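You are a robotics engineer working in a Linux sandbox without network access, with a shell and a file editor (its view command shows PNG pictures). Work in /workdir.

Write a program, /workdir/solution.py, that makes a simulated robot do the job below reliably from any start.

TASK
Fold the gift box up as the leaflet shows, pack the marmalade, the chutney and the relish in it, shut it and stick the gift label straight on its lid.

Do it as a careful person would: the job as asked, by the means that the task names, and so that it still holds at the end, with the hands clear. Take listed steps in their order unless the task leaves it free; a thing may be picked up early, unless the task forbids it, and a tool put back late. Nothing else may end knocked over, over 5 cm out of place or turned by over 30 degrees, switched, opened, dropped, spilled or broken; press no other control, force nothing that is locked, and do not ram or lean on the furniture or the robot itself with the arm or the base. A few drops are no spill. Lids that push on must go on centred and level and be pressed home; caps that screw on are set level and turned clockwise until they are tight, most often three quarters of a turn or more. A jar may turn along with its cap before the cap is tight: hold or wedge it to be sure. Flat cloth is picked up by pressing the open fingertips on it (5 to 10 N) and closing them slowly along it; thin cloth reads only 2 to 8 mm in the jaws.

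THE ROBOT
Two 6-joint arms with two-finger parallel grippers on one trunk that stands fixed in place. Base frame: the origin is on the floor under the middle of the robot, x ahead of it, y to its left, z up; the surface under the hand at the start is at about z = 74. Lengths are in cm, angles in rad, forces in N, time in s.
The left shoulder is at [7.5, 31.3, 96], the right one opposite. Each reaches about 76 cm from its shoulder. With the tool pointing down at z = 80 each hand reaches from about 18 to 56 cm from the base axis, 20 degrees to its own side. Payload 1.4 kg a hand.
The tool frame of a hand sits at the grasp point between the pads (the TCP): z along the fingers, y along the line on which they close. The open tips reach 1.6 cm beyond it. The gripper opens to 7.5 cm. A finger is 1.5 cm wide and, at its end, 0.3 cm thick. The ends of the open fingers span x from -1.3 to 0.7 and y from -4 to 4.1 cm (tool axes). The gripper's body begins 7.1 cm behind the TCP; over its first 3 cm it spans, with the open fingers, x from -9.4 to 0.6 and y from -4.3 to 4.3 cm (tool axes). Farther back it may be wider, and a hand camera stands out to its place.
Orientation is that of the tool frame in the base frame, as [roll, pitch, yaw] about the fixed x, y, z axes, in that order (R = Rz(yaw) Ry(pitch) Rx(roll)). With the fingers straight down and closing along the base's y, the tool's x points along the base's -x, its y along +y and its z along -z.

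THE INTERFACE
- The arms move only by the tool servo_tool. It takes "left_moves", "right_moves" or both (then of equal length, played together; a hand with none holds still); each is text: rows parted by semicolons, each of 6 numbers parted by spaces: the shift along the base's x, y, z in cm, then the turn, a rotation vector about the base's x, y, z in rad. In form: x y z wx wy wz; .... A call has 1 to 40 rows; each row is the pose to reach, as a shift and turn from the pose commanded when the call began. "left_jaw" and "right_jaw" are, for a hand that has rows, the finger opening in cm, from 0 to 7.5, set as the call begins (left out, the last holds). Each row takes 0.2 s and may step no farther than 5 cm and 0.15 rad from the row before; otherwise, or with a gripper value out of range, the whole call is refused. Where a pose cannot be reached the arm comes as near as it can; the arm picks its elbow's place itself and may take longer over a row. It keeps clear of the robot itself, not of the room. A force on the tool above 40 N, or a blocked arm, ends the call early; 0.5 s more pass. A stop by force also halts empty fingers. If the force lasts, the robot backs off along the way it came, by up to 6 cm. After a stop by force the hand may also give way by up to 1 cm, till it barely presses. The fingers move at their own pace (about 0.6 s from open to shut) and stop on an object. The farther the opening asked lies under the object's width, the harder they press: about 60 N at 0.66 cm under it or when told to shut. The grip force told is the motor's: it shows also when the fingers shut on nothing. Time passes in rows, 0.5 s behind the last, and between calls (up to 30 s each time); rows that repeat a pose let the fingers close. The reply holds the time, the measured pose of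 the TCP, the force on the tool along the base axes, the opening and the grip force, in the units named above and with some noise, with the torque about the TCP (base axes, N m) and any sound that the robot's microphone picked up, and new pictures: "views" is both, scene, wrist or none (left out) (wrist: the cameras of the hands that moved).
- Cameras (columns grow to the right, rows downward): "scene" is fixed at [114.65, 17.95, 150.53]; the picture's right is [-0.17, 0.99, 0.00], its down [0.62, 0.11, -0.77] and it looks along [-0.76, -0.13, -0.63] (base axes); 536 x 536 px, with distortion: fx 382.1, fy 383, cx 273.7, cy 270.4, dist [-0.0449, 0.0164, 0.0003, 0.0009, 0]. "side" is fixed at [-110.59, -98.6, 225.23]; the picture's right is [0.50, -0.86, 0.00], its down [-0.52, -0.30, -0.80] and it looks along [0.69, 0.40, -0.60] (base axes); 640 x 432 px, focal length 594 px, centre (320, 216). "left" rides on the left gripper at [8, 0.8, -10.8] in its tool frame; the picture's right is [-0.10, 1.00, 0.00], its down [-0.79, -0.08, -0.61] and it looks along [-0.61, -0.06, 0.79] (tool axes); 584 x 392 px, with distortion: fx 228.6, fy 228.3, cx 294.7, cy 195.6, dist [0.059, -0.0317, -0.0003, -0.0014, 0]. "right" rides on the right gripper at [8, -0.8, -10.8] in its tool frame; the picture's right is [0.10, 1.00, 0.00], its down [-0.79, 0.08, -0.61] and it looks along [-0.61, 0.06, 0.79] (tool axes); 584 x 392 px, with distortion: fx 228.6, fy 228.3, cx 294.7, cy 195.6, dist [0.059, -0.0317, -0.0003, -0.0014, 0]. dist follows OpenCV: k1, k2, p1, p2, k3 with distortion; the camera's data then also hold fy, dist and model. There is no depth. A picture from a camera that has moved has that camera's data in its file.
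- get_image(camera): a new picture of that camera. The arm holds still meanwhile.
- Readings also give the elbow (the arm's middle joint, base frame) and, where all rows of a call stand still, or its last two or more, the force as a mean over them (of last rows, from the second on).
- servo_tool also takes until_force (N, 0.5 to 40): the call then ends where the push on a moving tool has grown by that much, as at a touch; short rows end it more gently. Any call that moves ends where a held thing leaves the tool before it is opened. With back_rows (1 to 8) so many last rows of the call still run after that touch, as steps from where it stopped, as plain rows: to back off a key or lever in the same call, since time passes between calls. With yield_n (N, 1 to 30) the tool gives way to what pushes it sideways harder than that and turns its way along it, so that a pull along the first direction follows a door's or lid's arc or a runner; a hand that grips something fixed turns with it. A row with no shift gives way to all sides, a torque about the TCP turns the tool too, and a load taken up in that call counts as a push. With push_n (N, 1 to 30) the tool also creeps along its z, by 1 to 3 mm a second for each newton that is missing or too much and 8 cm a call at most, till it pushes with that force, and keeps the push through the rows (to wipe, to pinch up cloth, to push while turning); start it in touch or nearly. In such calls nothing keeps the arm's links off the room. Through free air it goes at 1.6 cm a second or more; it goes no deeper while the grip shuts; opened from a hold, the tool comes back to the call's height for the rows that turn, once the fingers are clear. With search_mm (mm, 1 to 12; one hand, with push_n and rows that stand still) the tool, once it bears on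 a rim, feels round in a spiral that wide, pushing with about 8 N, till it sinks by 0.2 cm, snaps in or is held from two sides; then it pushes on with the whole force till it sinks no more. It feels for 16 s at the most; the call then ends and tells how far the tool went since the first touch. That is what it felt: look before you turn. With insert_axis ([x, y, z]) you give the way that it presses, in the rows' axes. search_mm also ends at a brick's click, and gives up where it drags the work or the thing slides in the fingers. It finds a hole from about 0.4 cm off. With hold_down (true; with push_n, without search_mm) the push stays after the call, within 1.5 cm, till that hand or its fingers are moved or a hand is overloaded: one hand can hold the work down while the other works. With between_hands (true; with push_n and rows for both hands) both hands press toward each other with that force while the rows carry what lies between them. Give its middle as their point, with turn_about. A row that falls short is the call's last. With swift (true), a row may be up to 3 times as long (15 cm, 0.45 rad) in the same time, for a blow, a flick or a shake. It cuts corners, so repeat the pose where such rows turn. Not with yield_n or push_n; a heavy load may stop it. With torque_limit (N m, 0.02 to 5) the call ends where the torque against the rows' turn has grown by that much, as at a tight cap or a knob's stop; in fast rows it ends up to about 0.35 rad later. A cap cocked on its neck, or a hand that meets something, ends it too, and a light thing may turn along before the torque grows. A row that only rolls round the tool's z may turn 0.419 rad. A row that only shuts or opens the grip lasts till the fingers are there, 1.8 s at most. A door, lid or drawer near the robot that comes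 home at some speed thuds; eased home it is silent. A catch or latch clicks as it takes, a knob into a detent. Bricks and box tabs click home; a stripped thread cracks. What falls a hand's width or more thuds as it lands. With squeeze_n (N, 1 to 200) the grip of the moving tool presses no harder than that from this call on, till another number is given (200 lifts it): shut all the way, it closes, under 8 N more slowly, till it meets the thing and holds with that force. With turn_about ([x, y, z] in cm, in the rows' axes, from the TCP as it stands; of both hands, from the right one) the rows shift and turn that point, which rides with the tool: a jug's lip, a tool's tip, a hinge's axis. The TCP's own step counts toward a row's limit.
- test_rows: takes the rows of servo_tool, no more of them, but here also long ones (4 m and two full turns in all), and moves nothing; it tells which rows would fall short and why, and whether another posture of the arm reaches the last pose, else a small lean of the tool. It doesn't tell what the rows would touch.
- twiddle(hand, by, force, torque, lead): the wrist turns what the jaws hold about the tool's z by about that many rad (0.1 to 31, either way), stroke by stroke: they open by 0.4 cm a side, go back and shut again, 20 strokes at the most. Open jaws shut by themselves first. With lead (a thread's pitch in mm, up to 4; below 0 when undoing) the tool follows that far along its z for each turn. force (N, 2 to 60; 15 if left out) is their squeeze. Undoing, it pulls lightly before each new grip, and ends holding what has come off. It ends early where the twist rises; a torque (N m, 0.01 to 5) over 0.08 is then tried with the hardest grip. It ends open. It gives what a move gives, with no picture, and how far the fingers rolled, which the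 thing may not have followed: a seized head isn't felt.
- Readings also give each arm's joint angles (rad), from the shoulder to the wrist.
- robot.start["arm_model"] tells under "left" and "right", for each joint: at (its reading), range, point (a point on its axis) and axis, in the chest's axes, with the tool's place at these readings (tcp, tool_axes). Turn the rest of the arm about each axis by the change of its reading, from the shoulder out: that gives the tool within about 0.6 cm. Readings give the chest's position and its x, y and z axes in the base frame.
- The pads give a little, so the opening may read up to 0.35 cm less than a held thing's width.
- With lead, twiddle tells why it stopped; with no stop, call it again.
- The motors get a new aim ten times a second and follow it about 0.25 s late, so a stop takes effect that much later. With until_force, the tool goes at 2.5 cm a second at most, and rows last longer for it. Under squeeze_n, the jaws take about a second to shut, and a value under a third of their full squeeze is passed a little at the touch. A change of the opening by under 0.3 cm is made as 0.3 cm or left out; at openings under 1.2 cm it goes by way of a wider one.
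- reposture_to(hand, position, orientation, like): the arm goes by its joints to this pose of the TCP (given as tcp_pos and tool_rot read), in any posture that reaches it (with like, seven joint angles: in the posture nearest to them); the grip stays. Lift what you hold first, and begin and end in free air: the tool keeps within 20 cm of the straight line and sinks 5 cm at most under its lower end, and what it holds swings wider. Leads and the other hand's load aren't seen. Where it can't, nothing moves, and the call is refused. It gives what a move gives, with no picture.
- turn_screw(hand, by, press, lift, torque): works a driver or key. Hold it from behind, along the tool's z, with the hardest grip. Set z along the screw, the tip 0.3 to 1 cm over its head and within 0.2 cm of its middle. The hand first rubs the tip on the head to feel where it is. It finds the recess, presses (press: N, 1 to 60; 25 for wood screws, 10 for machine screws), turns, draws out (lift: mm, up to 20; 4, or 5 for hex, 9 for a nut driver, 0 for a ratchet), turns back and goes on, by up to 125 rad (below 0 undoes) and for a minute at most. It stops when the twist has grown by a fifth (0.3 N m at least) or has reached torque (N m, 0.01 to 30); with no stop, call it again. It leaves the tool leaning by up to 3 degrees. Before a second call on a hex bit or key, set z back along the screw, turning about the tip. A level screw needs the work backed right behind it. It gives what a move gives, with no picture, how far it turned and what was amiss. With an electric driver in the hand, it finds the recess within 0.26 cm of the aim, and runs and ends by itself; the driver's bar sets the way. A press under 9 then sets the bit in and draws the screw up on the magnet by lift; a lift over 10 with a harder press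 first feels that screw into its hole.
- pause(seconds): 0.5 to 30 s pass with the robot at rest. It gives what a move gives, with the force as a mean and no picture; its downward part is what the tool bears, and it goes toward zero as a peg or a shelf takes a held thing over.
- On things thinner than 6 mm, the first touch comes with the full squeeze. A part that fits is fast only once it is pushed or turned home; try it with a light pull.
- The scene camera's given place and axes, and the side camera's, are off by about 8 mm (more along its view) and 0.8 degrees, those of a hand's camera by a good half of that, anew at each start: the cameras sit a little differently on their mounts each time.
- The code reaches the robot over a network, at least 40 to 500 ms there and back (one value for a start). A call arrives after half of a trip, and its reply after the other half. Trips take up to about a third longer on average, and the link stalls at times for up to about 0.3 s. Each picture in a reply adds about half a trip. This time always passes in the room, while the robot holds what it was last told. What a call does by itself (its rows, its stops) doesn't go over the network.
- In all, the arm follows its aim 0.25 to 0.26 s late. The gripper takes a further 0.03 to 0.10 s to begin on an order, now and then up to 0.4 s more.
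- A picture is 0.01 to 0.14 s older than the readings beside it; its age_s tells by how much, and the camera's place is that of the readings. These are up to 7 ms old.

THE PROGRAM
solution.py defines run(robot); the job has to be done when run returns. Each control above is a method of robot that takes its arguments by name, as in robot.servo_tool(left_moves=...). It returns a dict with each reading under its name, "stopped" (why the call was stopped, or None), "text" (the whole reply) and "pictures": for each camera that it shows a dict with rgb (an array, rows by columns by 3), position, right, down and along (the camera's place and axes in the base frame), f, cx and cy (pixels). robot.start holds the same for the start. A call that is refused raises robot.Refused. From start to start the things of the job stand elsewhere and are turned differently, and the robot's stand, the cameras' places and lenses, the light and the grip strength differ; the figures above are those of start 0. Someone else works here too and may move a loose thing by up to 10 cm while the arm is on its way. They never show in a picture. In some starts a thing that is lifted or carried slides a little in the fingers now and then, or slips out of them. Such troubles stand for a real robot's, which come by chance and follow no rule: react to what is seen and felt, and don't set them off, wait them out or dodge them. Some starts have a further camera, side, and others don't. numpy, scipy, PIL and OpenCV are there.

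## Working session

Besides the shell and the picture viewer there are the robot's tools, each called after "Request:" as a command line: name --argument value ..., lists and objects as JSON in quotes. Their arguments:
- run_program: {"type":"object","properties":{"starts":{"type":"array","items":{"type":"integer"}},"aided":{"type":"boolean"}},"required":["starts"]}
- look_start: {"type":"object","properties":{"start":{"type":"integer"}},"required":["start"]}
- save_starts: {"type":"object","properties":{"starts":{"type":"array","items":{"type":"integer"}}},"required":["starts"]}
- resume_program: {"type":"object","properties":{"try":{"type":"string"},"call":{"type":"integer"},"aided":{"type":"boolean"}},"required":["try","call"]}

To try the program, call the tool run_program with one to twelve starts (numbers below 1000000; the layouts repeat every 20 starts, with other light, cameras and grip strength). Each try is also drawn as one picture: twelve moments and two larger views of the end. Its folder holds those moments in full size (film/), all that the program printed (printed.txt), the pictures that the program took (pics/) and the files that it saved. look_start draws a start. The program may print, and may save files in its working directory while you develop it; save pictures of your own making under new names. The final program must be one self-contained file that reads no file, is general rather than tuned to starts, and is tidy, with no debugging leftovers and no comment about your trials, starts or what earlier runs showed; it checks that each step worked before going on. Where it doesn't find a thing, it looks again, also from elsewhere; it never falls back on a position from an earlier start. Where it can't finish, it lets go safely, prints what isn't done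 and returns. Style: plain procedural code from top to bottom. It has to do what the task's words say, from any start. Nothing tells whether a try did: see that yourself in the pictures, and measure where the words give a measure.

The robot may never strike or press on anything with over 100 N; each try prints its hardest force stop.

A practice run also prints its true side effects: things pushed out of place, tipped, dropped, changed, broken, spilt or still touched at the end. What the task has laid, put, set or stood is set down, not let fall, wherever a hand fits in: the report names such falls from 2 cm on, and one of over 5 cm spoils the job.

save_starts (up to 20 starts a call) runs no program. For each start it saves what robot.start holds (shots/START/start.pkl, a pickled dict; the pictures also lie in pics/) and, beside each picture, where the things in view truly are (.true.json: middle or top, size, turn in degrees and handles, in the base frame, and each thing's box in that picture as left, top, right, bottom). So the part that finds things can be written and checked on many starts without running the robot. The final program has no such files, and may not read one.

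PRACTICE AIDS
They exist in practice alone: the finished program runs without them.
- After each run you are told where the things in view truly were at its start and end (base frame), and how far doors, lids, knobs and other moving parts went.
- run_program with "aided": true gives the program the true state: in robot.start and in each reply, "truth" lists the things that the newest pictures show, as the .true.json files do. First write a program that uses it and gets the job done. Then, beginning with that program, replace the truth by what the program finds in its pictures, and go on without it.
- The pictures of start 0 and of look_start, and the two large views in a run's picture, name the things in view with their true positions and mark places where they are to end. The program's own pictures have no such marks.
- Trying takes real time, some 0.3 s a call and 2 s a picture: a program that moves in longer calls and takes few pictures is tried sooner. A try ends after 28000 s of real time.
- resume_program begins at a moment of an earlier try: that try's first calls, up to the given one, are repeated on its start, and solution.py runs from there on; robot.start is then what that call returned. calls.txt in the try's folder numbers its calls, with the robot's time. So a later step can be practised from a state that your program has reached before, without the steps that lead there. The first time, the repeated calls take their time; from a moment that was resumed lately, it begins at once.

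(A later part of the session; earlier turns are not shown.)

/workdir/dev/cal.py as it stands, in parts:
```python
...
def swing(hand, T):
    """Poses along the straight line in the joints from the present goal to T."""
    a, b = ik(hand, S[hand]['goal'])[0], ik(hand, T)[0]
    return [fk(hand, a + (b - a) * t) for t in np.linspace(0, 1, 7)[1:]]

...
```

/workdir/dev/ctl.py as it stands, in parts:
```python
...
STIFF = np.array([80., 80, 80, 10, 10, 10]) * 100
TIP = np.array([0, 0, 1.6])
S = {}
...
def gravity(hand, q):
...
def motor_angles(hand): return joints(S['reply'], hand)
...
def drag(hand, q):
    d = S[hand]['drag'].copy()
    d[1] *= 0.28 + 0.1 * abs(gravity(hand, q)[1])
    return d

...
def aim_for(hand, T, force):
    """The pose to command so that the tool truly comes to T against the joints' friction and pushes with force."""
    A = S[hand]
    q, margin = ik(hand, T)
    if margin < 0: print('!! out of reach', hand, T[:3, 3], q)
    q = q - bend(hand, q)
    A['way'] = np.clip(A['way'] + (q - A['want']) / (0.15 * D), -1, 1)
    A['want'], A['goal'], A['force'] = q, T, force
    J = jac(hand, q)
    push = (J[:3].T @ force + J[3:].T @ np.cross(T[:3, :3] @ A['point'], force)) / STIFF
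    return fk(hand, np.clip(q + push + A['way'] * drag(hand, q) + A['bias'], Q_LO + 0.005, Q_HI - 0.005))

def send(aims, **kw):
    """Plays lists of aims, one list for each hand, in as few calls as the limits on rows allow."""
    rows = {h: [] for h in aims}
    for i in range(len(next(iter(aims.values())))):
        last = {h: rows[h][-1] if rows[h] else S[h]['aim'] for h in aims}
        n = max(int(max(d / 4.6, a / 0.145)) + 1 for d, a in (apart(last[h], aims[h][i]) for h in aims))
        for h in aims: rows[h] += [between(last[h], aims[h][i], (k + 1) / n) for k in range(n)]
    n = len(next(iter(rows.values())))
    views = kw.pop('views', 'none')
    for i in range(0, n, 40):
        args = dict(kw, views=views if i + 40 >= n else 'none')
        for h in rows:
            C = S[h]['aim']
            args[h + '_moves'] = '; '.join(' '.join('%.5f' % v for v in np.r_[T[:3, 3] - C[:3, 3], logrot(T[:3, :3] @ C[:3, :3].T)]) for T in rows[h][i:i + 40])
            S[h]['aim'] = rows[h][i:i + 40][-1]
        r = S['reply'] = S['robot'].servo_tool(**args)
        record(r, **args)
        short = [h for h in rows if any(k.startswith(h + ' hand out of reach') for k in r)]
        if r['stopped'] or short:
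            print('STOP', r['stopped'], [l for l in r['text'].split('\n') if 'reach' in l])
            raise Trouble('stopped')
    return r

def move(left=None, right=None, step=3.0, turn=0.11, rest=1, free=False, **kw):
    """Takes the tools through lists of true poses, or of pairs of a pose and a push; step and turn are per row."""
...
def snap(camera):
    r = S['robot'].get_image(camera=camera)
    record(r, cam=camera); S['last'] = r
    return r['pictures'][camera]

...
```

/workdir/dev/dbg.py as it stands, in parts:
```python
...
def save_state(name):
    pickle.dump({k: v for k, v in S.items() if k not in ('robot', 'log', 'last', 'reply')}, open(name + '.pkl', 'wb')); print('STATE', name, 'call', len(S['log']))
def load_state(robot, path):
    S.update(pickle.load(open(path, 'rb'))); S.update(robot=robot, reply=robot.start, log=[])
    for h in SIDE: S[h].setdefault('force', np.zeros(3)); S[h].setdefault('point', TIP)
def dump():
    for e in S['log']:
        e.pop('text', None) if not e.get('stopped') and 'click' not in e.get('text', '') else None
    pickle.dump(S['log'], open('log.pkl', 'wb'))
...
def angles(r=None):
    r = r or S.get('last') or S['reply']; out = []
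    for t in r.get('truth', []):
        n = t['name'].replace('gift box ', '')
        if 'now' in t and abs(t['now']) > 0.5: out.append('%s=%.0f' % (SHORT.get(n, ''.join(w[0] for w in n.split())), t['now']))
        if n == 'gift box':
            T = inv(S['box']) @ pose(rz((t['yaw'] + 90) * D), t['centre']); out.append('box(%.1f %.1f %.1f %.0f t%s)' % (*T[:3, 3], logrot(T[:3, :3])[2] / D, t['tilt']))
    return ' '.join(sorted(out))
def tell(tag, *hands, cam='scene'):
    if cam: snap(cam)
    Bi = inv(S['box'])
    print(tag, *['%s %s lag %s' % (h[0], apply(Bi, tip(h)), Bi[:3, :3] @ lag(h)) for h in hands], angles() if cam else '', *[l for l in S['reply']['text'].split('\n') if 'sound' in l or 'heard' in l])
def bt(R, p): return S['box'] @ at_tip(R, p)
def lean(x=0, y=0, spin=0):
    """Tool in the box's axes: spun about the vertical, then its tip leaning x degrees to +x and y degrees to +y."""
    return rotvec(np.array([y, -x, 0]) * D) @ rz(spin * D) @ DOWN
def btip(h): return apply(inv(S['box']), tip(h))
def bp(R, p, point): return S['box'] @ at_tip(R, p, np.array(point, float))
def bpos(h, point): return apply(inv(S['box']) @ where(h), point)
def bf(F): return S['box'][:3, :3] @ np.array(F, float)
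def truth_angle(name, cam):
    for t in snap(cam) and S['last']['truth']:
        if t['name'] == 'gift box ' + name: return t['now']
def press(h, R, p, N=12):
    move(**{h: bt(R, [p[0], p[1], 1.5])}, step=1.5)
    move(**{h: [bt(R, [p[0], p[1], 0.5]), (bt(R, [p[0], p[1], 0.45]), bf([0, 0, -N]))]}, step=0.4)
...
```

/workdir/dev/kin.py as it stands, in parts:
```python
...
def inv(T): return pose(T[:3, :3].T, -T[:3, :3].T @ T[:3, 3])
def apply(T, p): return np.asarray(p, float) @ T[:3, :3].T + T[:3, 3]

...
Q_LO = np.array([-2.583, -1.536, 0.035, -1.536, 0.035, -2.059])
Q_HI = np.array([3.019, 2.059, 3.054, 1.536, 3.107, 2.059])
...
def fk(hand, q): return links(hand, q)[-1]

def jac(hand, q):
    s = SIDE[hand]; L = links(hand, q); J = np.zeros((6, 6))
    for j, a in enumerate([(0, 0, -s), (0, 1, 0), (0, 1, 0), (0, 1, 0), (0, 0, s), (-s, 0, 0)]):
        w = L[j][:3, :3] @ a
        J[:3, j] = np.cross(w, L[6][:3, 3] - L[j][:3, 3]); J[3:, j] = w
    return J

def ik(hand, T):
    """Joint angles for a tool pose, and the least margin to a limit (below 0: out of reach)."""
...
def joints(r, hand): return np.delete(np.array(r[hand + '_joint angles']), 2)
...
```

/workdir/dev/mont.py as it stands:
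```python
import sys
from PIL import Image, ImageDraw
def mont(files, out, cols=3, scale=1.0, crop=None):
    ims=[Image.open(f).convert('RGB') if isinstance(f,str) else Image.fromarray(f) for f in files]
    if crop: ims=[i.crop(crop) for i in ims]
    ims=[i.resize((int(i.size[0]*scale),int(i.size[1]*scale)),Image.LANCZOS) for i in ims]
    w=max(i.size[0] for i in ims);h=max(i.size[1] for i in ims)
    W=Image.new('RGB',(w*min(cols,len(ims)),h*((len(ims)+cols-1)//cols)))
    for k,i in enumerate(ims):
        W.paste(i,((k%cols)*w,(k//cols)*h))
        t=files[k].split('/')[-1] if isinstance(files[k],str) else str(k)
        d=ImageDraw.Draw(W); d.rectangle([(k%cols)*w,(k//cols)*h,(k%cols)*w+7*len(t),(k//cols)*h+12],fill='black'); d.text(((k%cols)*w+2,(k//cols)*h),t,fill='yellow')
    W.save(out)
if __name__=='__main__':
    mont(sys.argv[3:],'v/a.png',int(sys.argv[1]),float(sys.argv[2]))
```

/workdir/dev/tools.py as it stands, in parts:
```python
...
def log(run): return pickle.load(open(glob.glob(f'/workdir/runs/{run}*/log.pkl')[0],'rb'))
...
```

```bash
cd /workdir; sed -i "s/    if margin < 0: print('!! out of reach', hand, T\[:3, 3\], q)/    if margin < 0: raise Trouble('out of reach %s %s %s' % (hand, T[:3, 3], q))/" dev/ctl.py
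cat >> dev/dbg.py <<'E'
def effort(h):
    """Force at the tip (box axes) from the springs of J4, J5 (torques in N cm) without friction removed."""
    q = motor_angles(h); c = ik(h, S[h]['aim'])[0]
    return (c - q) / D
E
cat > dev/e6.py <<'E'
def run(robot):
    load_state(robot, '/workdir/runs/006_start6/cal.pkl')
    try:
        RR = lean(10, 25, 0)
        move(right=swing('right', bt(RR, [0, -1, 8])))
        press('right', RR, [0, -1], 15); tell('hold', 'right')
        x = 0
        for ln, N, F in ((12, 2, 4), (25, 2, 4), (35, 2, 4), (5, 2, 4)):
            R = lean(0, -ln, 0)
            move(left=swing('left', bt(R, [x, 23.9, 5])))
            move(left=bt(R, [x, 23.9, 1.2]), step=1)
            move(left=[bt(R, [x, 23.9, .3]), (bt(R, [x, 23.9, .3]), bf([0, 0, -N]))], step=.3); print('land', btip('left'), effort('left'))
            z = btip('left')[2]
            move(left=(bt(R, [x, 23.3, z]), bf([0, -F, -N])), step=.3); print(btip('left'), effort('left'))
            for dz in (0, .3, .6, 1, 1.5, 2):
                move(left=(bt(R, [x, 23.3 - dz * .15, z + dz]), bf([0, -3, 0])), step=.3); tell(dz, 'left'); print('   ', effort('left'))
            snap('right')
            move(left=bt(R, [x, 26, 2]), step=1); tell('off', 'left')
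            if truth_angle('left inner wall', 'scene') > 5: break
        save_state('s1')
    finally:
        dump()
E
./mk dev/e6.py
```

```text
(no output)
```

Request:
resume_program --try "runs/006_start6" --call 17 --aided true

```text
start 6: the program ran to its end; ended at 143 s after 84 calls; force stops 0; side effects: jam box is still touched; picture: runs/015_start6/film.png
truly, at the start (base frame, cm): gift box middle [41.3, -3.1, 74.1], turned -89.0 degrees; marmalade middle [39.5, 31.5, 76.7], turned -92.0 degrees; gift box inside top [41.7, -3.0, 74.3], turned -89.0 degrees; chutney middle [47.7, 32.5, 76.7], turned -83.0 degrees; relish middle [55.8, 33.5, 76.7], turned -74.0 degrees; gift label middle [53.3, -37.6, 81.5], turned -80.0 degrees; gift box left inner wall middle [40.9, 17.1, 74.1], turned to 0.0 degrees (shut 90.0, open 0.0); gift box left wall top middle [41.0, 13.6, 74.1], turned to 0.0 degrees (shut 90.0, open 0.0); gift box left front ear middle [32.3, 8.7, 74.1], turned to -0.0 degrees (shut 90.0, open 0.0); gift box left outer wall middle [41.0, 10.0, 74.1], turned to -0.0 degrees (shut 90.0, open 0.0); label feeder middle [57.3, -36.9, 77.7], turned -80.0 degrees; jar tray middle [47.7, 32.5, 74.6], turned -83.0 degrees; gift box right inner wall middle [41.8, -23.3, 74.1], turned to 0.0 degrees (shut 90.0, open 0.0); gift box left back ear middle [49.8, 9.1, 74.1], turned to 0.0 degrees (shut 90.0, open 0.0); gift box right wall top middle [41.7, -19.7, 74.1], turned to 0.0 degrees (shut 90.0, open 0.0); gift box front wall middle [32.4, -3.3, 74.1], turned to 0.0 degrees (shut 90.0, open 0.0)
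truly, at the end (base frame, cm): gift box middle [41.3, -3.1, 74.1], turned -89.0 degrees; marmalade middle [39.5, 31.5, 76.7], turned -92.0 degrees; gift box inside top [41.7, -3.1, 74.3], turned -89.0 degrees; chutney middle [47.7, 32.5, 76.7], turned -83.0 degrees; relish middle [55.8, 33.5, 76.7], turned -74.0 degrees; gift label middle [53.3, -37.6, 81.5], turned -80.0 degrees; gift box left inner wall middle [40.9, 17.1, 74.2], turned to 0.8 degrees (shut 90.0, open 0.0); gift box front wall middle [32.5, -3.3, 74.1], turned to 0.0 degrees (shut 90.0, open 0.0); gift box back wall middle [50.2, -2.9, 74.1], turned to -0.0 degrees (shut 90.0, open 0.0); gift box left wall top middle [41.0, 13.6, 74.2], turned to 0.7 degrees (shut 90.0, open 0.0); gift box right outer wall middle [41.6, -16.2, 74.1], turned to 0.0 degrees (shut 90.0, open 0.0); jar tray middle [47.7, 32.5, 74.6], turned -83.0 degrees; gift box right front ear middle [32.8, -15.2, 74.1], turned to 0.0 degrees (shut 90.0, open 0.0); gift box left outer wall middle [41.0, 10.0, 74.1], turned to -0.0 degrees (shut 90.0, open 0.0); gift box right back ear middle [50.4, -14.9, 74.1], turned to 0.0 degrees (shut 90.0, open 0.0); gift box right wall top middle [41.7, -19.7, 74.2], turned to -0.0 degrees (shut 90.0, open 0.0)
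truly, parts that move: gift box left inner wall turns from 90 (shut) to 0 (open) degrees: 0 at the start, 0 to 3.5 on the way, 0.8 at the end; gift box left wall top turns from 90 (shut) to 0 (open) degrees: 0 at the start, 0 to 3.9 on the way, 0.7 at the end; gift box left front ear turns from 90 (shut) to 0 (open) degrees: -0 at the start, -0 to -0 on the way, 0 at the end; gift box left outer wall turns from 90 (shut) to 0 (open) degrees: -0 at the start, -0 to 5.1 on the way, -0 at the end; gift box right inner wall turns from 90 (shut) to 0 (open) degrees: 0 at the start, 0 to 0 on the way, 0 at the end; gift box left back ear turns from 90 (shut) to 0 (open) degrees: 0 at the start, 0 to 0 on the way, 0 at the end; gift box right wall top turns from 90 (shut) to 0 (open) degrees: 0 at the start, 0 to 0 on the way, -0 at the end; gift box front wall turns from 90 (shut) to 0 (open) degrees: 0 at the start, 0 to 0 on the way, 0 at the end
-1.86  0.59  0.28 -1.37  1.78]
1 l [-0.11 23.2   0.9 ] lag [-0.11  0.05 -0.21] box(-0.2 1.1 0.1 2 t0) liw=1 low=3 lwt=1
    [ 1.33 -1.83  0.2   1.11 -1.59  1.59]
1.5 l [-0.02 23.17  1.49] lag [-0.02  0.1  -0.11] box(-0.2 1.1 0.1 2 t0) liw=2 low=4 lwt=3
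    [ 1.32 -2.11 -0.7   0.15 -1.76  1.71]
2 l [-0.09 23.07  2.  ] lag [-0.09  0.07 -0.1 ] box(-0.2 1.1 0.1 2 t0) liw=4 low=5 lwt=4
    [ 1.2  -1.74  0.23  0.63 -1.98  1.42]
off l [ 0.07 26.07  1.99] lag [ 0.07  0.07 -0.01] box(-0.2 1.1 0.1 2 t0) liw=1 lwt=1
land [ 0.   23.88  0.11] [-0.39  1.46  0.16 -1.34  1.79  0.31]
[-0.05 23.41  0.14] [ 1.64  0.59  1.04 -1.81 -2.26  0.97]
0 l [-0.01 23.42  0.2 ] lag [-0.01  0.12  0.09] box(-0.2 1.1 0.1 2 t0) liw=1 lwt=1
    [ 1.39 -0.81  0.85 -1.2  -1.55 -0.93]
0.3 l [-0.07 23.27  0.29] lag [-0.07  0.02 -0.12] box(-0.2 1.1 0.1 2 t0) liw=1 lwt=1
    [ 1.22 -1.64  0.56  0.76 -1.43 -0.28]
0.6 l [-0.09 23.27  0.64] lag [-0.09  0.06 -0.07] box(-0.2 1.1 0.1 2 t0) liw=1 low=2 lwt=1
    [ 1.29 -1.97 -0.39  0.46 -1.43  0.57]
1 l [-0.14 23.23  1.03] lag [-0.14  0.08 -0.08] box(-0.2 1.1 0.1 2 t0) liw=1 low=3 lwt=2
    [ 1.32 -1.81  0.85  0.55 -1.43  1.71]
1.5 l [-0.17 23.18  1.47] lag [-0.17  0.1  -0.14] box(-0.2 1.1 0.1 2 t0) liw=2 low=4 lwt=3
    [ 1.31 -1.79  0.59  0.89 -1.54  1.73]
2 l [-0.14 23.1   1.96] lag [-0.14  0.1  -0.15] box(-0.2 1.1 0.1 2 t0) liw=4 low=4 lwt=4
    [ 1.3  -1.81  0.05  0.9  -1.54  1.8 ]
off l [ 0.25 25.93  2.05] lag [ 0.25 -0.07  0.05] box(-0.2 1.1 0.1 2 t0) liw=1 lwt=1
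land [-0.07 23.74  0.09] [ 0.05  1.49  0.81 -1.21 -0.62 -0.74]
[-0.04 23.23  0.08] [ 1.35  1.45 -1.08 -2.16 -2.65  2.05]
0 l [-0.05 23.24  0.11] lag [-0.05 -0.06  0.02] box(-0.2 1.1 0.1 2 t0) liw=1 lwt=1
    [ 1.1  -0.64  0.27 -2.05 -1.97  1.78]
0.3 l [-0.06 23.24  0.23] lag [-0.06 -0.02 -0.16] box(-0.2 1.1 0.1 2 t0) liw=1 lwt=1
    [ 1.16 -1.86  0.06 -0.02 -1.96  1.72]
0.6 l [-0.03 23.25  0.56] lag [-0.03  0.04 -0.13] box(-0.2 1.1 0.1 2 t0) liw=1 low=1 lwt=1
    [ 1.16 -1.88 -0.85  0.14 -2.19  1.56]
1 l [ 0.01 23.25  1.02] lag [ 0.01  0.1  -0.07] box(-0.2 1.1 0.1 2 t0) liw=2 low=3 lwt=2
    [ 1.24 -1.9  -1.1  -0.11 -2.19  0.94]
1.5 l [-0.13 23.2   1.35] lag [-0.13  0.12 -0.25] box(-0.2 1.1 0.1 2 t0) liw=2 low=4 lwt=2
    [ 1.23 -1.97 -1.03  0.22 -2.19  1.7 ]
2 l [ 0.01 23.08  2.07] lag [ 0.01  0.08 -0.03] box(-0.2 1.1 0.1 2 t0) liw=3 low=5 lwt=4
    [ 1.22 -1.91 -1.01 -0.31 -2.18  1.67]
off l [-0.03 25.98  1.75] lag [-0.03 -0.02 -0.25] box(-0.2 1.1 0.1 2 t0) liw=1 lwt=1
STATE s1 call 84
```

```bash
cd /workdir; cat > dev/e6.py <<'E'
def run(robot):
    load_state(robot, '/workdir/runs/006_start6/cal.pkl')
    try:
        RR = lean(10, 30, 0)
        move(right=swing('right', bt(RR, [0, -3, 8])))
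        press('right', RR, [0, -3], 15)
        x = 0
        R = lean(0, -25, 0)
        move(left=swing('left', bt(R, [x, 23.9, 5])))
        move(left=bt(R, [x, 23.9, 1.2]), step=1)
        move(left=[bt(R, [x, 23.9, .3]), (bt(R, [x, 23.9, .3]), bf([0, 0, -2]))], step=.3)
        z = btip('left')[2]
        move(left=(bt(R, [x, 23.3, z]), bf([0, -4, -2])), step=.3)
        move(left=[(bt(R, [x, 23.3 - dz * .15, z + dz]), bf([0, -3, 0])) for dz in (0, 2)], step=.3)
        for y, z in ((22.7, 3), (22.2, 4), (21.5, 5)):
            move(left=(bt(R, [x, y, z]), bf([0, -3, 0])), step=.4); tell(z, 'left')
        move(left=bt(R, [x, 19, 3]), step=.6); tell('in', 'left')
        move(left=bt(R, [x, 25, 2]), step=1); tell('off')
        def arc(th, r=5, off=.6): return [x, 9.82 + r * np.cos(th * D) + off * np.sin(th * D), max(.5, .3 + r * np.sin(th * D) - off * np.cos(th * D))]
        R = lean(0, -45, 0)
        move(left=[bt(R, [x, 25, 1]), bt(R, [x, 20, 1]), bt(R, [x, 17, 1.5])], step=1); tell('in', 'left')
        for th in (20, 30, 45, 60, 75, 90, 105, 120, 135):
            move(left=[bt(R, arc(t)) for t in np.linspace(max(th - 60, 12), th, 6)], step=1); tell(th); e = effort('left')
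            move(left=[bt(R, arc(t)) for t in np.linspace(th, max(th - 60, 12), 5)] + ([bt(R, [x, 26, 2])] if th < 50 else []), step=1.5); tell('  off %s' % e[[0, 4]])
            if th < 50: move(left=[bt(R, [x, 25, 1]), bt(R, [x, 17, 1])], step=1.5)
        robot.pause(seconds=10); tell('10 s'); robot.pause(seconds=30); tell('40 s')
    finally:
        dump()
E
./mk dev/e6.py
```

```text
(no output)
```

Request:
resume_program --try "runs/006_start6" --call 17 --aided true

```text
start 6: the program ran to its end; ended at 196 s after 63 calls; force stops 0; side effects: jam box is still touched; picture: runs/016_start6/film.png
truly, at the start (base frame, cm): gift box middle [41.3, -3.1, 74.1], turned -89.0 degrees; marmalade middle [39.5, 31.5, 76.7], turned -92.0 degrees; gift box inside top [41.7, -3.0, 74.3], turned -89.0 degrees; chutney middle [47.7, 32.5, 76.7], turned -83.0 degrees; relish middle [55.8, 33.5, 76.7], turned -74.0 degrees; gift label middle [53.3, -37.6, 81.5], turned -80.0 degrees; gift box left inner wall middle [40.9, 17.1, 74.1], turned to 0.0 degrees (shut 90.0, open 0.0); gift box left wall top middle [41.0, 13.6, 74.1], turned to 0.0 degrees (shut 90.0, open 0.0); gift box left front ear middle [32.3, 8.7, 74.1], turned to -0.0 degrees (shut 90.0, open 0.0); gift box left outer wall middle [41.0, 10.0, 74.1], turned to -0.0 degrees (shut 90.0, open 0.0); label feeder middle [57.3, -36.9, 77.7], turned -80.0 degrees; jar tray middle [47.7, 32.5, 74.6], turned -83.0 degrees; gift box right inner wall middle [41.8, -23.3, 74.1], turned to 0.0 degrees (shut 90.0, open 0.0); gift box left back ear middle [49.8, 9.1, 74.1], turned to 0.0 degrees (shut 90.0, open 0.0); gift box right wall top middle [41.7, -19.7, 74.1], turned to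 0.0 degrees (shut 90.0, open 0.0); gift box front wall middle [32.4, -3.3, 74.1], turned to 0.0 degrees (shut 90.0, open 0.0)
truly, at the end (base frame, cm): gift box middle [41.3, -3.0, 74.1], turned -89.0 degrees; marmalade middle [38.1, 29.4, 76.7], turned -100.0 degrees; gift box inside top [41.7, -3.0, 74.3], turned -89.0 degrees; chutney middle [47.7, 32.5, 76.7], turned -83.0 degrees; relish middle [55.8, 33.4, 76.7], turned -74.0 degrees; gift label middle [53.3, -37.6, 81.5], turned -80.0 degrees; gift box left outer wall middle [41.0, 10.1, 74.1], turned to 0.0 degrees (shut 90.0, open 0.0); gift box left wall top middle [41.0, 13.6, 74.1], turned to -0.0 degrees (shut 90.0, open 0.0); gift box left inner wall middle [40.9, 17.2, 74.1], turned to 0.0 degrees (shut 90.0, open 0.0); gift box right outer wall middle [41.6, -16.1, 74.1], turned to 0.0 degrees (shut 90.0, open 0.0); gift box front wall middle [32.4, -3.2, 74.1], turned to 0.0 degrees (shut 90.0, open 0.0); gift box left front ear middle [32.3, 8.8, 74.2], turned to 0.0 degrees (shut 90.0, open 0.0); gift box back wall middle [50.2, -2.9, 74.1], turned to 0.0 degrees (shut 90.0, open 0.0); gift box left back ear middle [49.8, 9.1, 74.1], turned to 0.0 degrees (shut 90.0, open 0.0); gift box right front ear middle [32.8, -15.2, 74.1], turned to 0.0 degrees (shut 90.0, open 0.0); gift box right back ear middle [50.3, -14.9, 74.1], turned to 0.0 degrees (shut 90.0, open 0.0)
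truly, parts that move: gift box left inner wall turns from 90 (shut) to 0 (open) degrees: 0 at the start, 0 to 0 on the way, 0 at the end; gift box left wall top turns from 90 (shut) to 0 (open) degrees: 0 at the start, 0 to 0 on the way, -0 at the end; gift box left front ear turns from 90 (shut) to 0 (open) degrees: -0 at the start, -0 to -0 on the way, 0 at the end; gift box left outer wall turns from 90 (shut) to 0 (open) degrees: -0 at the start, -0 to -0 on the way, 0 at the end; gift box right inner wall turns from 90 (shut) to 0 (open) degrees: 0 at the start, 0 to 0 on the way, 0 at the end; gift box left back ear turns from 90 (shut) to 0 (open) degrees: 0 at the start, 0 to 0 on the way, 0 at the end; gift box right wall top turns from 90 (shut) to 0 (open) degrees: 0 at the start, 0 to 0 on the way, -0 at the end; gift box front wall turns from 90 (shut) to 0 (open) degrees: 0 at the start, 0 to 0 on the way, 0 at the end
3 l [-0.08 21.99  3.12] lag [-0.08 -0.71  0.12] box(-0.2 1.1 0.1 2 t0)
4 l [ 0.15 21.37  4.22] lag [ 0.15 -0.83  0.22] box(-0.2 1.1 0.1 2 t0)
5 l [ 0.11 20.73  5.22] lag [ 0.11 -0.77  0.22] box(-0.2 1.1 0.1 2 t0)
in l [-0.16 19.07  2.89] lag [-0.16  0.07 -0.11] box(-0.2 1.1 0.1 2 t0)
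off box(-0.2 1.1 0.1 2 t0)
in l [-0.11 16.96  1.47] lag [-0.11 -0.04 -0.03] box(-0.2 1.1 0.1 2 t0)
20 box(-0.2 1.1 0.1 2 t0)
  off [0.5  1.05] box(-0.2 1.1 0.1 2 t0)
30 box(-0.2 1.1 0.1 2 t0)
  off [0.47 1.11] box(-0.2 1.1 0.1 2 t0)
45 box(-0.2 1.1 0.1 2 t0)
  off [0.54 0.97] box(-0.2 1.1 0.1 2 t0)
60 box(-0.2 1.1 0.1 2 t0)
  off [0.52 0.98] box(-0.2 1.1 0.1 2 t0)
75 box(-0.2 1.1 0.1 2 t0)
  off [0.36 0.9 ] box(-0.2 1.2 0.1 2 t0)
90 box(-0.2 1.2 0.1 2 t0)
  off [0.41 0.9 ] box(-0.2 1.2 0.1 2 t0)
105 box(-0.2 1.2 0.1 2 t0)
  off [0.43 1.07] box(-0.2 1.2 0.1 2 t0)
120 box(-0.2 1.2 0.1 2 t0)
  off [0.36 0.85] box(-0.2 1.2 0.1 2 t0)
135 box(-0.2 1.2 0.1 2 t0)
  off [0.42 0.95] box(-0.2 1.2 0.1 2 t0)
10 s box(-0.2 1.2 0.1 2 t0)
40 s box(-0.2 1.2 0.1 2 t0)
```

```bash
cd /workdir; cat >> dev/tools.py <<'E'
exec(open('/workdir/dev/ctl.py').read())
def ltip(e,h,point=TIP):
    A=e['arm'][h]; q=joints(e,h); return apply(inv(e['box'])@fk(h,q+A['offset']+A['flex']*gravity(h,q)),point)
def lwhere(e,h):
    A=e['arm'][h]; q=joints(e,h); return fk(h,q+A['offset']+A['flex']*gravity(h,q))
E
python3 -c "
import sys; sys.path.insert(0,'dev')
from tools import *
for run in ('015','016'):
  L=log(run)
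  for i,e in enumerate(L[:14]):
    if 'left_joint angles' in e and 'left_moves' in e['args']: print(run,i,ltip(e,'left'),(ik('left',e['arm']['left']['aim'])[0]-joints(e,'left'))/D, e['args']['left_moves'].count(';')+1)
"; head -12 runs/015_start6/printed.txt
```

```text
015 4 [-0.06 23.71  4.89] [ 0.22  1.02 -1.35 -0.88 -1.04  0.99] 13
015 5 [-0.03 23.97  1.14] [ 0.06  1.23  0.67 -0.95  0.55  0.49] 5
015 6 [-0.04 23.86  0.09] [ 0.11  1.34  1.03 -1.39 -0.6  -1.03] 5
015 7 [-0.08 23.66  0.09] [ 1.94  1.67 -0.24 -2.57 -2.54  1.74] 4
015 8 [ 0.13 23.23  0.14] [ 1.    1.15 -0.96 -1.66 -2.21  0.59] 2
015 10 [ 0.01 23.25  0.26] [ 1.   -1.7  -0.23  0.72 -2.57  0.17] 3
015 12 [ 0.03 23.25  0.57] [ 1.12 -1.91 -1.11  0.29 -2.92  0.58] 3
016 3 [ 0.14 23.86  5.  ] [ 0.32  1.08 -1.07 -0.95 -1.37  0.94] 13
016 4 [-0.12 23.84  1.11] [ 0.28  1.15  0.57 -0.89 -0.86  0.47] 5
016 5 [-0.   23.87  0.11] [ 0.25  1.43  0.92 -1.26  1.18 -0.21] 5
016 6 [ 0.03 23.52  0.15] [ 1.83  1.28  0.96 -1.97 -1.8   1.43] 4
016 7 [ 0.11 22.27  2.23] [ 0.4  -1.75 -0.87  0.93 -1.18  0.79] 9
016 8 [-0.08 21.99  3.12] [ 0.38 -1.53 -0.92  1.   -1.16  0.8 ] 4
016 10 [ 0.15 21.37  4.22] [ 0.33 -1.68 -0.8   0.84 -1.01  0.84] 4
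016 12 [ 0.11 20.73  5.22] [ 0.46 -1.52 -1.14  1.05 -0.95  0.83] 5
hold r [-0.44 -1.46  0.2 ] lag [-0.44 -0.46 -0.25] box(-0.2 1.1 0.1 2 t0)
land [-0.04 23.86  0.09] [ 0.11  1.34  1.03 -1.39 -0.6  -1.03]
[-0.08 23.66  0.09] [ 1.94  1.67 -0.24 -2.57 -2.54  1.74]
0 l [ 0.13 23.23  0.14] lag [ 0.13 -0.07  0.06] box(-0.2 1.1 0.1 2 t0)
    [ 1.    1.15 -0.96 -1.66 -2.21  0.59]
0.3 l [ 0.01 23.25  0.26] lag [ 0.01 -0.   -0.12] box(-0.2 1.1 0.1 2 t0)
    [ 1.   -1.7  -0.23  0.72 -2.57  0.17]
0.6 l [ 0.03 23.25  0.57] lag [ 0.03  0.04 -0.11] box(-0.2 1.1 0.1 2 t0) low=2
    [ 1.12 -1.91 -1.11  0.29 -2.92  0.58]
1 l [ 0.05 23.24  0.92] lag [ 0.05  0.09 -0.17] box(-0.2 1.1 0.1 2 t0) liw=1 low=2 lwt=1
    [ 1.21 -1.89 -0.24  0.54 -3.24  1.58]
1.5 l [-0.03 23.15  1.39] lag [-0.03  0.07 -0.2 ] box(-0.2 1.1 0.1 2 t0) liw=2 low=3 lwt=2
```

```bash
cd /workdir; cat >> dev/dbg.py <<'E'
def scoop(h, R, edge, inward, F=3, show=True):
    """edge: where the tip is at contact."""
    edge, u = np.r_[edge, 0.], np.r_[inward, 0.]; up = np.array([0, 0, 1.])
    for attempt in range(4):
        p = edge - .6 * u
        move(**{h: swing(h, bt(R, p + 3 * up))})
        move(**{h: bt(R, p + 1.2 * up)}, step=1)
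        move(**{h: [bt(R, p + .3 * up), (bt(R, p + .3 * up), bf([0, 0, -2]))]}, step=.3)
        z = btip(h)[2]; o = [(btip(h) - edge) @ u]
        for f, N, dz in ((F + 1, 2, 0), (F + .5, 1, 0), (F, 0, 0), (F, 0, .3), (F, 0, .7)):
            move(**{h: (bt(R, edge + (z + dz) * up), bf(f * u - N * up))}, step=.3); o += [(btip(h) - edge) @ u, btip(h)[2] - z]
        if show: print('scoop z %.2f' % z, np.array(o))
        if o[-2] - o[3] < .45 and o[-2] < .6: return z
E
cat > dev/e6.py <<'E'
def run(robot):
    load_state(robot, '/workdir/runs/006_start6/cal.pkl')
    try:
        RR = lean(10, 30, 0)
        move(right=swing('right', bt(RR, [0, -3, 8])))
        press('right', RR, [0, -3], 15)
        x = 0
        R = lean(0, -20, 0)
        z = scoop('left', R, [x, 23.3], [0, -1])
        for y, z in ((23, 2), (22.7, 3), (22.2, 4), (21.5, 5), (20.5, 6)):
            move(left=(bt(R, [x, y, z]), bf([0, -3, 0])), step=.4); tell(z, 'left')
        move(left=bt(R, [x, 19, 4]), step=.6); tell('in', 'left')
        move(left=bt(R, [x, 24.5, 3]), step=1); tell('off')
        save_state('s1')
        def arc(th, r=5, off=.6): return [x, 9.82 + r * np.cos(th * D) + off * np.sin(th * D), max(.5, .3 + r * np.sin(th * D) - off * np.cos(th * D))]
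        R = lean(0, -30, 0)
        move(left=[bt(R, [x, 24.5, .8]), bt(R, [x, 20, .8]), bt(R, [x, 16, 1.5])], step=1); tell('in', 'left')
        for th in (30, 45, 60, 75, 90, 105, 120, 135):
            move(left=[bt(R, arc(t)) for t in np.linspace(max(th - 60, 12), th, 6)], step=1); tell(th); e = effort('left')
            move(left=[bt(R, arc(t)) for t in np.linspace(th, max(th - 60, 12), 5)] + ([bt(R, [x, 24.5, 1])] if th < 70 else []), step=1.5); tell('  off %s' % e[[0, 4]])
            if th < 70: move(left=[bt(R, [x, 24.5, .8]), bt(R, [x, 17, 1])], step=1.5)
        robot.pause(seconds=10); tell('10 s'); robot.pause(seconds=30); tell('40 s')
    finally:
        dump()
E
sed -i "s/        if n == 'gift box':/        if n == 'gift box' and S.get('showbox'):/" dev/dbg.py
./mk dev/e6.py
```

```text
(no output)
```

Request:
resume_program --try "runs/006_start6" --call 17 --aided true

```text
start 6: the program ran to its end; ended at 196 s after 66 calls; force stops 0; side effects: jam box is still touched; picture: runs/017_start6/film.png
truly, at the start (base frame, cm): gift box middle [41.3, -3.1, 74.1], turned -89.0 degrees; marmalade middle [39.5, 31.5, 76.7], turned -92.0 degrees; gift box inside top [41.7, -3.0, 74.3], turned -89.0 degrees; chutney middle [47.7, 32.5, 76.7], turned -83.0 degrees; relish middle [55.8, 33.5, 76.7], turned -74.0 degrees; gift label middle [53.3, -37.6, 81.5], turned -80.0 degrees; gift box left inner wall middle [40.9, 17.1, 74.1], turned to 0.0 degrees (shut 90.0, open 0.0); gift box left wall top middle [41.0, 13.6, 74.1], turned to 0.0 degrees (shut 90.0, open 0.0); gift box left front ear middle [32.3, 8.7, 74.1], turned to -0.0 degrees (shut 90.0, open 0.0); gift box left outer wall middle [41.0, 10.0, 74.1],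 turned to -0.0 degrees (shut 90.0, open 0.0); label feeder middle [57.3, -36.9, 77.7], turned -80.0 degrees; jar tray middle [47.7, 32.5, 74.6], turned -83.0 degrees; gift box right inner wall middle [41.8, -23.3, 74.1], turned to 0.0 degrees (shut 90.0, open 0.0); gift box left back ear middle [49.8, 9.1, 74.1], turned to 0.0 degrees (shut 90.0, open 0.0); gift box right wall top middle [41.7, -19.7, 74.1], turned to 0.0 degrees (shut 90.0, open 0.0); gift box front wall middle [32.4, -3.3, 74.1], turned to 0.0 degrees (shut 90.0, open 0.0)
truly, at the end (base frame, cm): gift box middle [41.3, -3.0, 74.1], turned -89.0 degrees; marmalade middle [39.5, 31.5, 76.7], turned -92.0 degrees; gift box inside top [41.7, -3.0, 74.3], turned -89.0 degrees; chutney middle [47.7, 32.5, 76.7], turned -83.0 degrees; relish middle [55.8, 33.5, 76.7], turned -74.0 degrees; gift label middle [53.3, -37.6, 81.5], turned -80.0 degrees; gift box left outer wall middle [41.0, 10.0, 74.1], turned to -0.0 degrees (shut 90.0, open 0.0); gift box left wall top middle [41.0, 13.6, 74.2], turned to 0.7 degrees (shut 90.0, open 0.0); gift box right outer wall middle [41.6, -16.1, 74.1], turned to 0.0 degrees (shut 90.0, open 0.0); gift box front wall middle [32.5, -3.2, 74.2], turned to 0.0 degrees (shut 90.0, open 0.0); gift box left inner wall middle [40.9, 17.2, 74.2], turned to 0.8 degrees (shut 90.0, open 0.0); gift box back wall middle [50.2, -2.9, 74.1], turned to 0.0 degrees (shut 90.0, open 0.0); gift box left front ear middle [32.3, 8.8, 74.2], turned to 0.0 degrees (shut 90.0, open 0.0); gift box left back ear middle [49.8, 9.1, 74.2], turned to 0.0 degrees (shut 90.0, open 0.0); gift box right front ear middle [32.8, -15.2, 74.2], turned to 0.0 degrees (shut 90.0, open 0.0); gift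 box right back ear middle [50.4, -14.9, 74.1], turned to 0.0 degrees (shut 90.0, open 0.0)
truly, parts that move: gift box left inner wall turns from 90 (shut) to 0 (open) degrees: 0 at the start, 0 to 1.2 on the way, 0.8 at the end; gift box left wall top turns from 90 (shut) to 0 (open) degrees: 0 at the start, 0 to 1.1 on the way, 0.7 at the end; gift box left front ear turns from 90 (shut) to 0 (open) degrees: -0 at the start, -0 to -0 on the way, 0 at the end; gift box left outer wall turns from 90 (shut) to 0 (open) degrees: -0 at the start, -0 to 1.5 on the way, -0 at the end; gift box right inner wall turns from 90 (shut) to 0 (open) degrees: 0 at the start, 0 to 0 on the way, 0 at the end; gift box left back ear turns from 90 (shut) to 0 (open) degrees: 0 at the start, 0 to 0 on the way, 0 at the end; gift box right wall top turns from 90 (shut) to 0 (open) degrees: 0 at the start, 0 to 0 on the way, -0 at the end; gift box front wall turns from 90 (shut) to 0 (open) degrees: 0 at the start, 0 to 0 on the way, 0 at the end
scoop z 0.10 [-0.73  0.12  0.07  0.07 -0.01  0.07  0.14  0.03  0.16  0.03  0.54]
2 l [ 0.14 22.25  2.15] lag [ 0.14 -0.75  0.15] liw=1 lwt=1
3 l [ 0.18 21.99  3.2 ] lag [ 0.18 -0.71  0.2 ] liw=1 lwt=1
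4 l [ 0.13 21.4   4.12] lag [ 0.13 -0.8   0.12] liw=1 lwt=1
5 l [ 0.15 20.7   5.2 ] lag [ 0.15 -0.8   0.2 ] liw=1 lwt=1
6 l [ 0.17 19.59  6.11] lag [ 0.17 -0.91  0.11] liw=1 lwt=1
in l [ 0.08 19.14  3.96] lag [ 0.08  0.14 -0.04] liw=1 lwt=1
off liw=1 lwt=1
STATE s1 call 25
in l [ 0.29 16.01  1.45] lag [ 0.29  0.01 -0.05] liw=1 lwt=1
30 liw=1 lwt=1
  off [0.53 0.94] liw=1 lwt=1
45 liw=1 lwt=1
  off [0.62 1.07] liw=1 lwt=1
60 liw=1 lwt=1
  off [0.37 0.98] liw=1 lwt=1
75 liw=1 lwt=1
  off [0.48 0.94] liw=1 lwt=1
90 liw=1 lwt=1
  off [0.39 0.72] liw=1 lwt=1
105 liw=1 lwt=1
  off [0.32 0.76] liw=1 lwt=1
120 liw=1 lwt=1
  off [0.49 0.86] liw=1 lwt=1
135 lwt=1
  off [0.48 0.88] liw=1 lwt=1
10 s liw=1 lwt=1
40 s liw=1 lwt=1
```

```bash
cd /workdir; python3 - <<'E'
s=open('dev/ctl.py').read()
a=s.index("    A['way'] = np.clip(A['way']"); b=s.index("def send(")
s=s[:a]+'''    J = jac(hand, q)
    q = q + (J[:3].T @ force + J[3:].T @ np.cross(T[:3, :3] @ A['point'], force)) / STIFF
    A['way'] = np.clip(A['way'] + (q - A['want']) / (0.15 * D), -1, 1)
    A['want'], A['goal'], A['force'] = q, T, force
    return fk(hand, np.clip(q + A['way'] * drag(hand, q) + A['bias'], Q_LO + 0.005, Q_HI - 0.005))

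'''+s[b:]
open('dev/ctl.py','w').write(s)
s=open('dev/dbg.py').read()
s=s[:s.index('def scoop(')]
s+='''def trial(h, R, edge, inward, F, jaw, part, H=2.0, step=.3, gap=.6):
    edge, u = np.r_[edge, 0.], np.r_[inward, 0.]; up = np.array([0, 0, 1.])
    s = np.sign((R @ [0, 1, 0]) @ u)
    pt = np.array([0, s * .3, 1.6]) if jaw == 0 else np.array([0, -s * jaw / 2, 1.6])
    S[h]['point'] = pt
    p = edge - gap * u
    move(**{h: swing(h, bp(R, p + 2.5 * up, pt)), h + '_jaw': jaw})
    move(**{h: [bp(R, p + 1.2 * up, pt), bp(R, p + .3 * up, pt), (bp(R, p + .3 * up, pt), bf([0, 0, -2]))]}, step=.4)
    z = bpos(h, pt)[2]; o = []
    for f, N, dz in ((F, 1.5, 0), (F, 0, 0), (F, 0, .4), (F, 0, H / 2), (F, 0, H)):
        move(**{h: (bp(R, edge + (z + dz) * up + u * dz * dz / 16, pt), bf(f * u - N * up))}, step=step); o += [(bpos(h, pt) - edge) @ u, bpos(h, pt)[2] - z]
    snap('scene'); a = angles()
    move(**{h: bp(R, edge - 1.2 * u + 2.5 * up, pt)}, step=1)
    return 'z %.2f %s %s' % (z, ' '.join('%.2f' % v for v in o).replace('0.', '.'), a)
'''
open('dev/dbg.py','w').write(s)
E
cat > dev/e6.py <<'E'
def run(robot):
    load_state(robot, '/workdir/runs/006_start6/cal.pkl')
    try:
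        RR = lean(10, 30, 0)
        move(right=swing('right', bt(RR, [0, -3, 8])))
        press('right', RR, [0, -3], 18)
        for jaw, ln in ((0, 10), (0, 25), (7.5, 8), (7.5, 22)):
            for F in (2, 3, 4.5, 6):
                print(jaw, ln, F, trial('left', lean(0, -ln, 0), [0, 23.2], [0, -1], F, jaw, 'left inner wall', 3))
    finally:
        dump()
E
./mk dev/e6.py
```

```text
(no output)
```

Request:
resume_program --try "runs/006_start6" --call 17 --aided true

```text
start 6: the program ran to its end; ended at 285 s after 147 calls; force stops 0; side effects: jam box is still touched; picture: runs/018_start6/film.png
truly, at the start (base frame, cm): gift box middle [41.3, -3.1, 74.1], turned -89.0 degrees; marmalade middle [39.5, 31.5, 76.7], turned -92.0 degrees; gift box inside top [41.7, -3.0, 74.3], turned -89.0 degrees; chutney middle [47.7, 32.5, 76.7], turned -83.0 degrees; relish middle [55.8, 33.5, 76.7], turned -74.0 degrees; gift label middle [53.3, -37.6, 81.5], turned -80.0 degrees; gift box left inner wall middle [40.9, 17.1, 74.1], turned to 0.0 degrees (shut 90.0, open 0.0); gift box left wall top middle [41.0, 13.6, 74.1], turned to 0.0 degrees (shut 90.0, open 0.0); gift box left front ear middle [32.3, 8.7, 74.1], turned to -0.0 degrees (shut 90.0, open 0.0); gift box left outer wall middle [41.0, 10.0, 74.1], turned to -0.0 degrees (shut 90.0, open 0.0); label feeder middle [57.3, -36.9, 77.7], turned -80.0 degrees; jar tray middle [47.7, 32.5, 74.6], turned -83.0 degrees; gift box right inner wall middle [41.8, -23.3, 74.1], turned to 0.0 degrees (shut 90.0, open 0.0); gift box left back ear middle [49.8, 9.1, 74.1], turned to 0.0 degrees (shut 90.0, open 0.0); gift box right wall top middle [41.7, -19.7, 74.1], turned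 to 0.0 degrees (shut 90.0, open 0.0); gift box front wall middle [32.4, -3.3, 74.1], turned to 0.0 degrees (shut 90.0, open 0.0)
truly, at the end (base frame, cm): gift box middle [41.3, -3.2, 74.1], turned -89.0 degrees; marmalade middle [39.5, 31.5, 76.7], turned -92.0 degrees; gift box inside top [41.7, -3.2, 74.3], turned -89.0 degrees; chutney middle [47.7, 32.5, 76.7], turned -83.0 degrees; relish middle [55.8, 33.5, 76.7], turned -74.0 degrees; gift label middle [53.3, -37.6, 81.5], turned -80.0 degrees; gift box left inner wall middle [40.9, 17.0, 74.2], turned to -0.1 degrees (shut 90.0, open 0.0); gift box left wall top middle [41.0, 13.5, 74.2], turned to -0.3 degrees (shut 90.0, open 0.0); gift box right outer wall middle [41.6, -16.3, 74.2], turned to 0.0 degrees (shut 90.0, open 0.0); gift box front wall middle [32.5, -3.4, 74.2], turned to 0.0 degrees (shut 90.0, open 0.0); gift box back wall middle [50.2, -3.0, 74.1], turned to 0.0 degrees (shut 90.0, open 0.0); gift box left outer wall middle [41.1, 9.9, 74.2], turned to 0.2 degrees (shut 90.0, open 0.0); gift box right front ear middle [32.8, -15.4, 74.2], turned to 0.0 degrees (shut 90.0, open 0.0); gift box right back ear middle [50.4, -15.0, 74.2], turned to 0.0 degrees (shut 90.0, open 0.0); gift box right wall top middle [41.7, -19.9, 74.2], turned to -0.0 degrees (shut 90.0, open 0.0); gift box left front ear middle [32.3, 8.6, 74.2], turned to 0.0 degrees (shut 90.0, open 0.0)
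truly, parts that move: gift box left inner wall turns from 90 (shut) to 0 (open) degrees: 0 at the start, -0.2 to 10.3 on the way, -0.1 at the end; gift box left wall top turns from 90 (shut) to 0 (open) degrees: 0 at the start, -0.4 to 10.6 on the way, -0.3 at the end; gift box left front ear turns from 90 (shut) to 0 (open) degrees: -0 at the start, -0 to -0 on the way, 0 at the end; gift box left outer wall turns from 90 (shut) to 0 (open) degrees: -0 at the start, -0 to 7.5 on the way, 0.2 at the end; gift box right inner wall turns from 90 (shut) to 0 (open) degrees: 0 at the start, 0 to 0 on the way, -0 at the end; gift box left back ear turns from 90 (shut) to 0 (open) degrees: 0 at the start, 0 to 0 on the way, 0 at the end; gift box right wall top turns from 90 (shut) to 0 (open) degrees: 0 at the start, 0 to 0 on the way, -0 at the end; gift box front wall turns from 90 (shut) to 0 (open) degrees: 0 at the start, 0 to 0 on the way, 0 at the end
0 10 2 z 0.12 -.35 .06 .28 .12 .26 .42 .30 1.46 1.67 3.19 liw=1
0 10 3 z 0.14 .32 .05 .24 .09 .26 .42 .34 1.46 .72 3.19 liw=6 low=7 lwt=7
0 10 4.5 z 0.15 .37 .02 .37 .10 .32 .45 .44 1.61 .85 3.18 liw=8 low=5 lwt=9
0 10 6 z 0.14 .48 .10 .51 .12 .52 .50 .59 1.61 3.42 3.65 
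0 25 2 z 0.20 -.14 .07 .31 .07 .30 .29 1.09 1.96 1.32 3.17 low=1
0 25 3 z 0.23 .35 .04 .36 .14 .29 .46 .39 1.51 1.93 3.43 
0 25 4.5 z 0.24 .38 .02 .40 .06 .39 .45 .51 1.62 2.47 3.71 liw=1
0 25 6 z 0.22 .36 .10 .40 .14 .40 .38 .54 1.76 3.16 3.82 
7.5 8 2 z 0.12 .04 .04 .33 .06 .30 .34 .32 1.33 .58 2.85 liw=4 low=8 lwt=5
7.5 8 3 z 0.12 .41 .03 .41 .11 .33 .34 .40 1.39 .72 2.94 liw=5 low=7 lwt=6
7.5 8 4.5 z 0.14 .40 .03 .42 .09 .41 .31 .48 1.37 .87 3.09 liw=8 low=5 lwt=9
7.5 8 6 z 0.14 .44 .00 .46 -.01 .47 .27 .54 1.45 .94 3.09 liw=10 low=3 lwt=11
7.5 22 2 z 0.18 .02 .06 .28 .06 .27 .42 .34 1.53 .66 2.97 liw=5 low=7 lwt=5
7.5 22 3 z 0.18 .30 .04 .33 .08 .31 .54 .36 1.52 .70 3.02 liw=6 low=7 lwt=6
7.5 22 4.5 z 0.14 .32 .10 .36 .11 .36 .49 .45 1.50 2.70 3.52 
7.5 22 6 z 0.16 .41 .10 .44 .11 .43 .53 .54 1.60 3.59 3.61
```

```bash
cd /workdir
cat > dev/e6.py <<'E'
def run(robot):
    load_state(robot, '/workdir/runs/006_start6/cal.pkl')
    try:
        RL = lean(-5, -25, 0)
        move(left=swing('left', bt(RL, [3, 5, 8])))
        press('left', RL, [3, 5], 18)
        h, y, F = 'right', -4, 5.5
        def arc(th, r=6.47, off=0): return [-5.65 - r * np.cos(th * D) - off * np.sin(th * D), y, .15 + r * np.sin(th * D) - off * np.cos(th * D)]
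        R = lean(6, 0, 90); s = np.sign((R @ [0, 1, 0])[0]); pt = S[h]['point'] = np.array([0, -s * 3.75, 1.6])
        p = np.array([-12.7, y, 0]); up = np.array([0, 0, 1.])
        move(right=swing(h, bp(R, p + 2.5 * up, pt)), right_jaw=7.5)
        move(right=[bp(R, p + 1.2 * up, pt), bp(R, p + .3 * up, pt), (bp(R, p + .3 * up, pt), bf([0, 0, -2]))], step=.4); print(bpos(h, pt))
        for N in (1.5, 0): move(right=(bp(R, arc(0), pt), bf([F, 0, -N])), step=.3); print(bpos(h, pt))
        for th in (4, 10, 16, 22, 30, 40, 50):
            R = lean(6 + th * .5, 0, 90); P = min(.2 * th, 2); N = F if th < 35 else 3
            move(right=(bp(R, arc(th), pt), bf([N * np.cos(th * D) + P * np.sin(th * D), 0, -N * np.sin(th * D) + P * np.cos(th * D)])), step=.3); snap('scene'); print(th, bpos(h, pt) - arc(th), angles(), effort(h))
        snap('left')
        move(right=bp(R, arc(40, 8), pt), step=1); tell('off')
        if truth_angle('front wall', 'scene') < 2: return
        move(right=bp(R, arc(10, 8), pt), step=1, right_jaw=0); S[h]['point'] = TIP
        R = lean(30, 0, 90)
        for th in (60, 75, 90, 105, 120, 135):
            move(right=[bt(R, arc(t, 5, .6)) for t in np.linspace(max(th - 70, 12), th, 6)], step=1); tell(th, 'right'); e = effort(h)
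            move(right=[bt(R, arc(t, 5, .6)) for t in np.linspace(th, max(th - 70, 12), 5)], step=1.5); tell('  off %s' % e[3])
        robot.pause(seconds=10); tell('10 s'); robot.pause(seconds=30); tell('40 s')
    finally:
        dump()
E
./mk dev/e6.py
```

```text
(no output)
```

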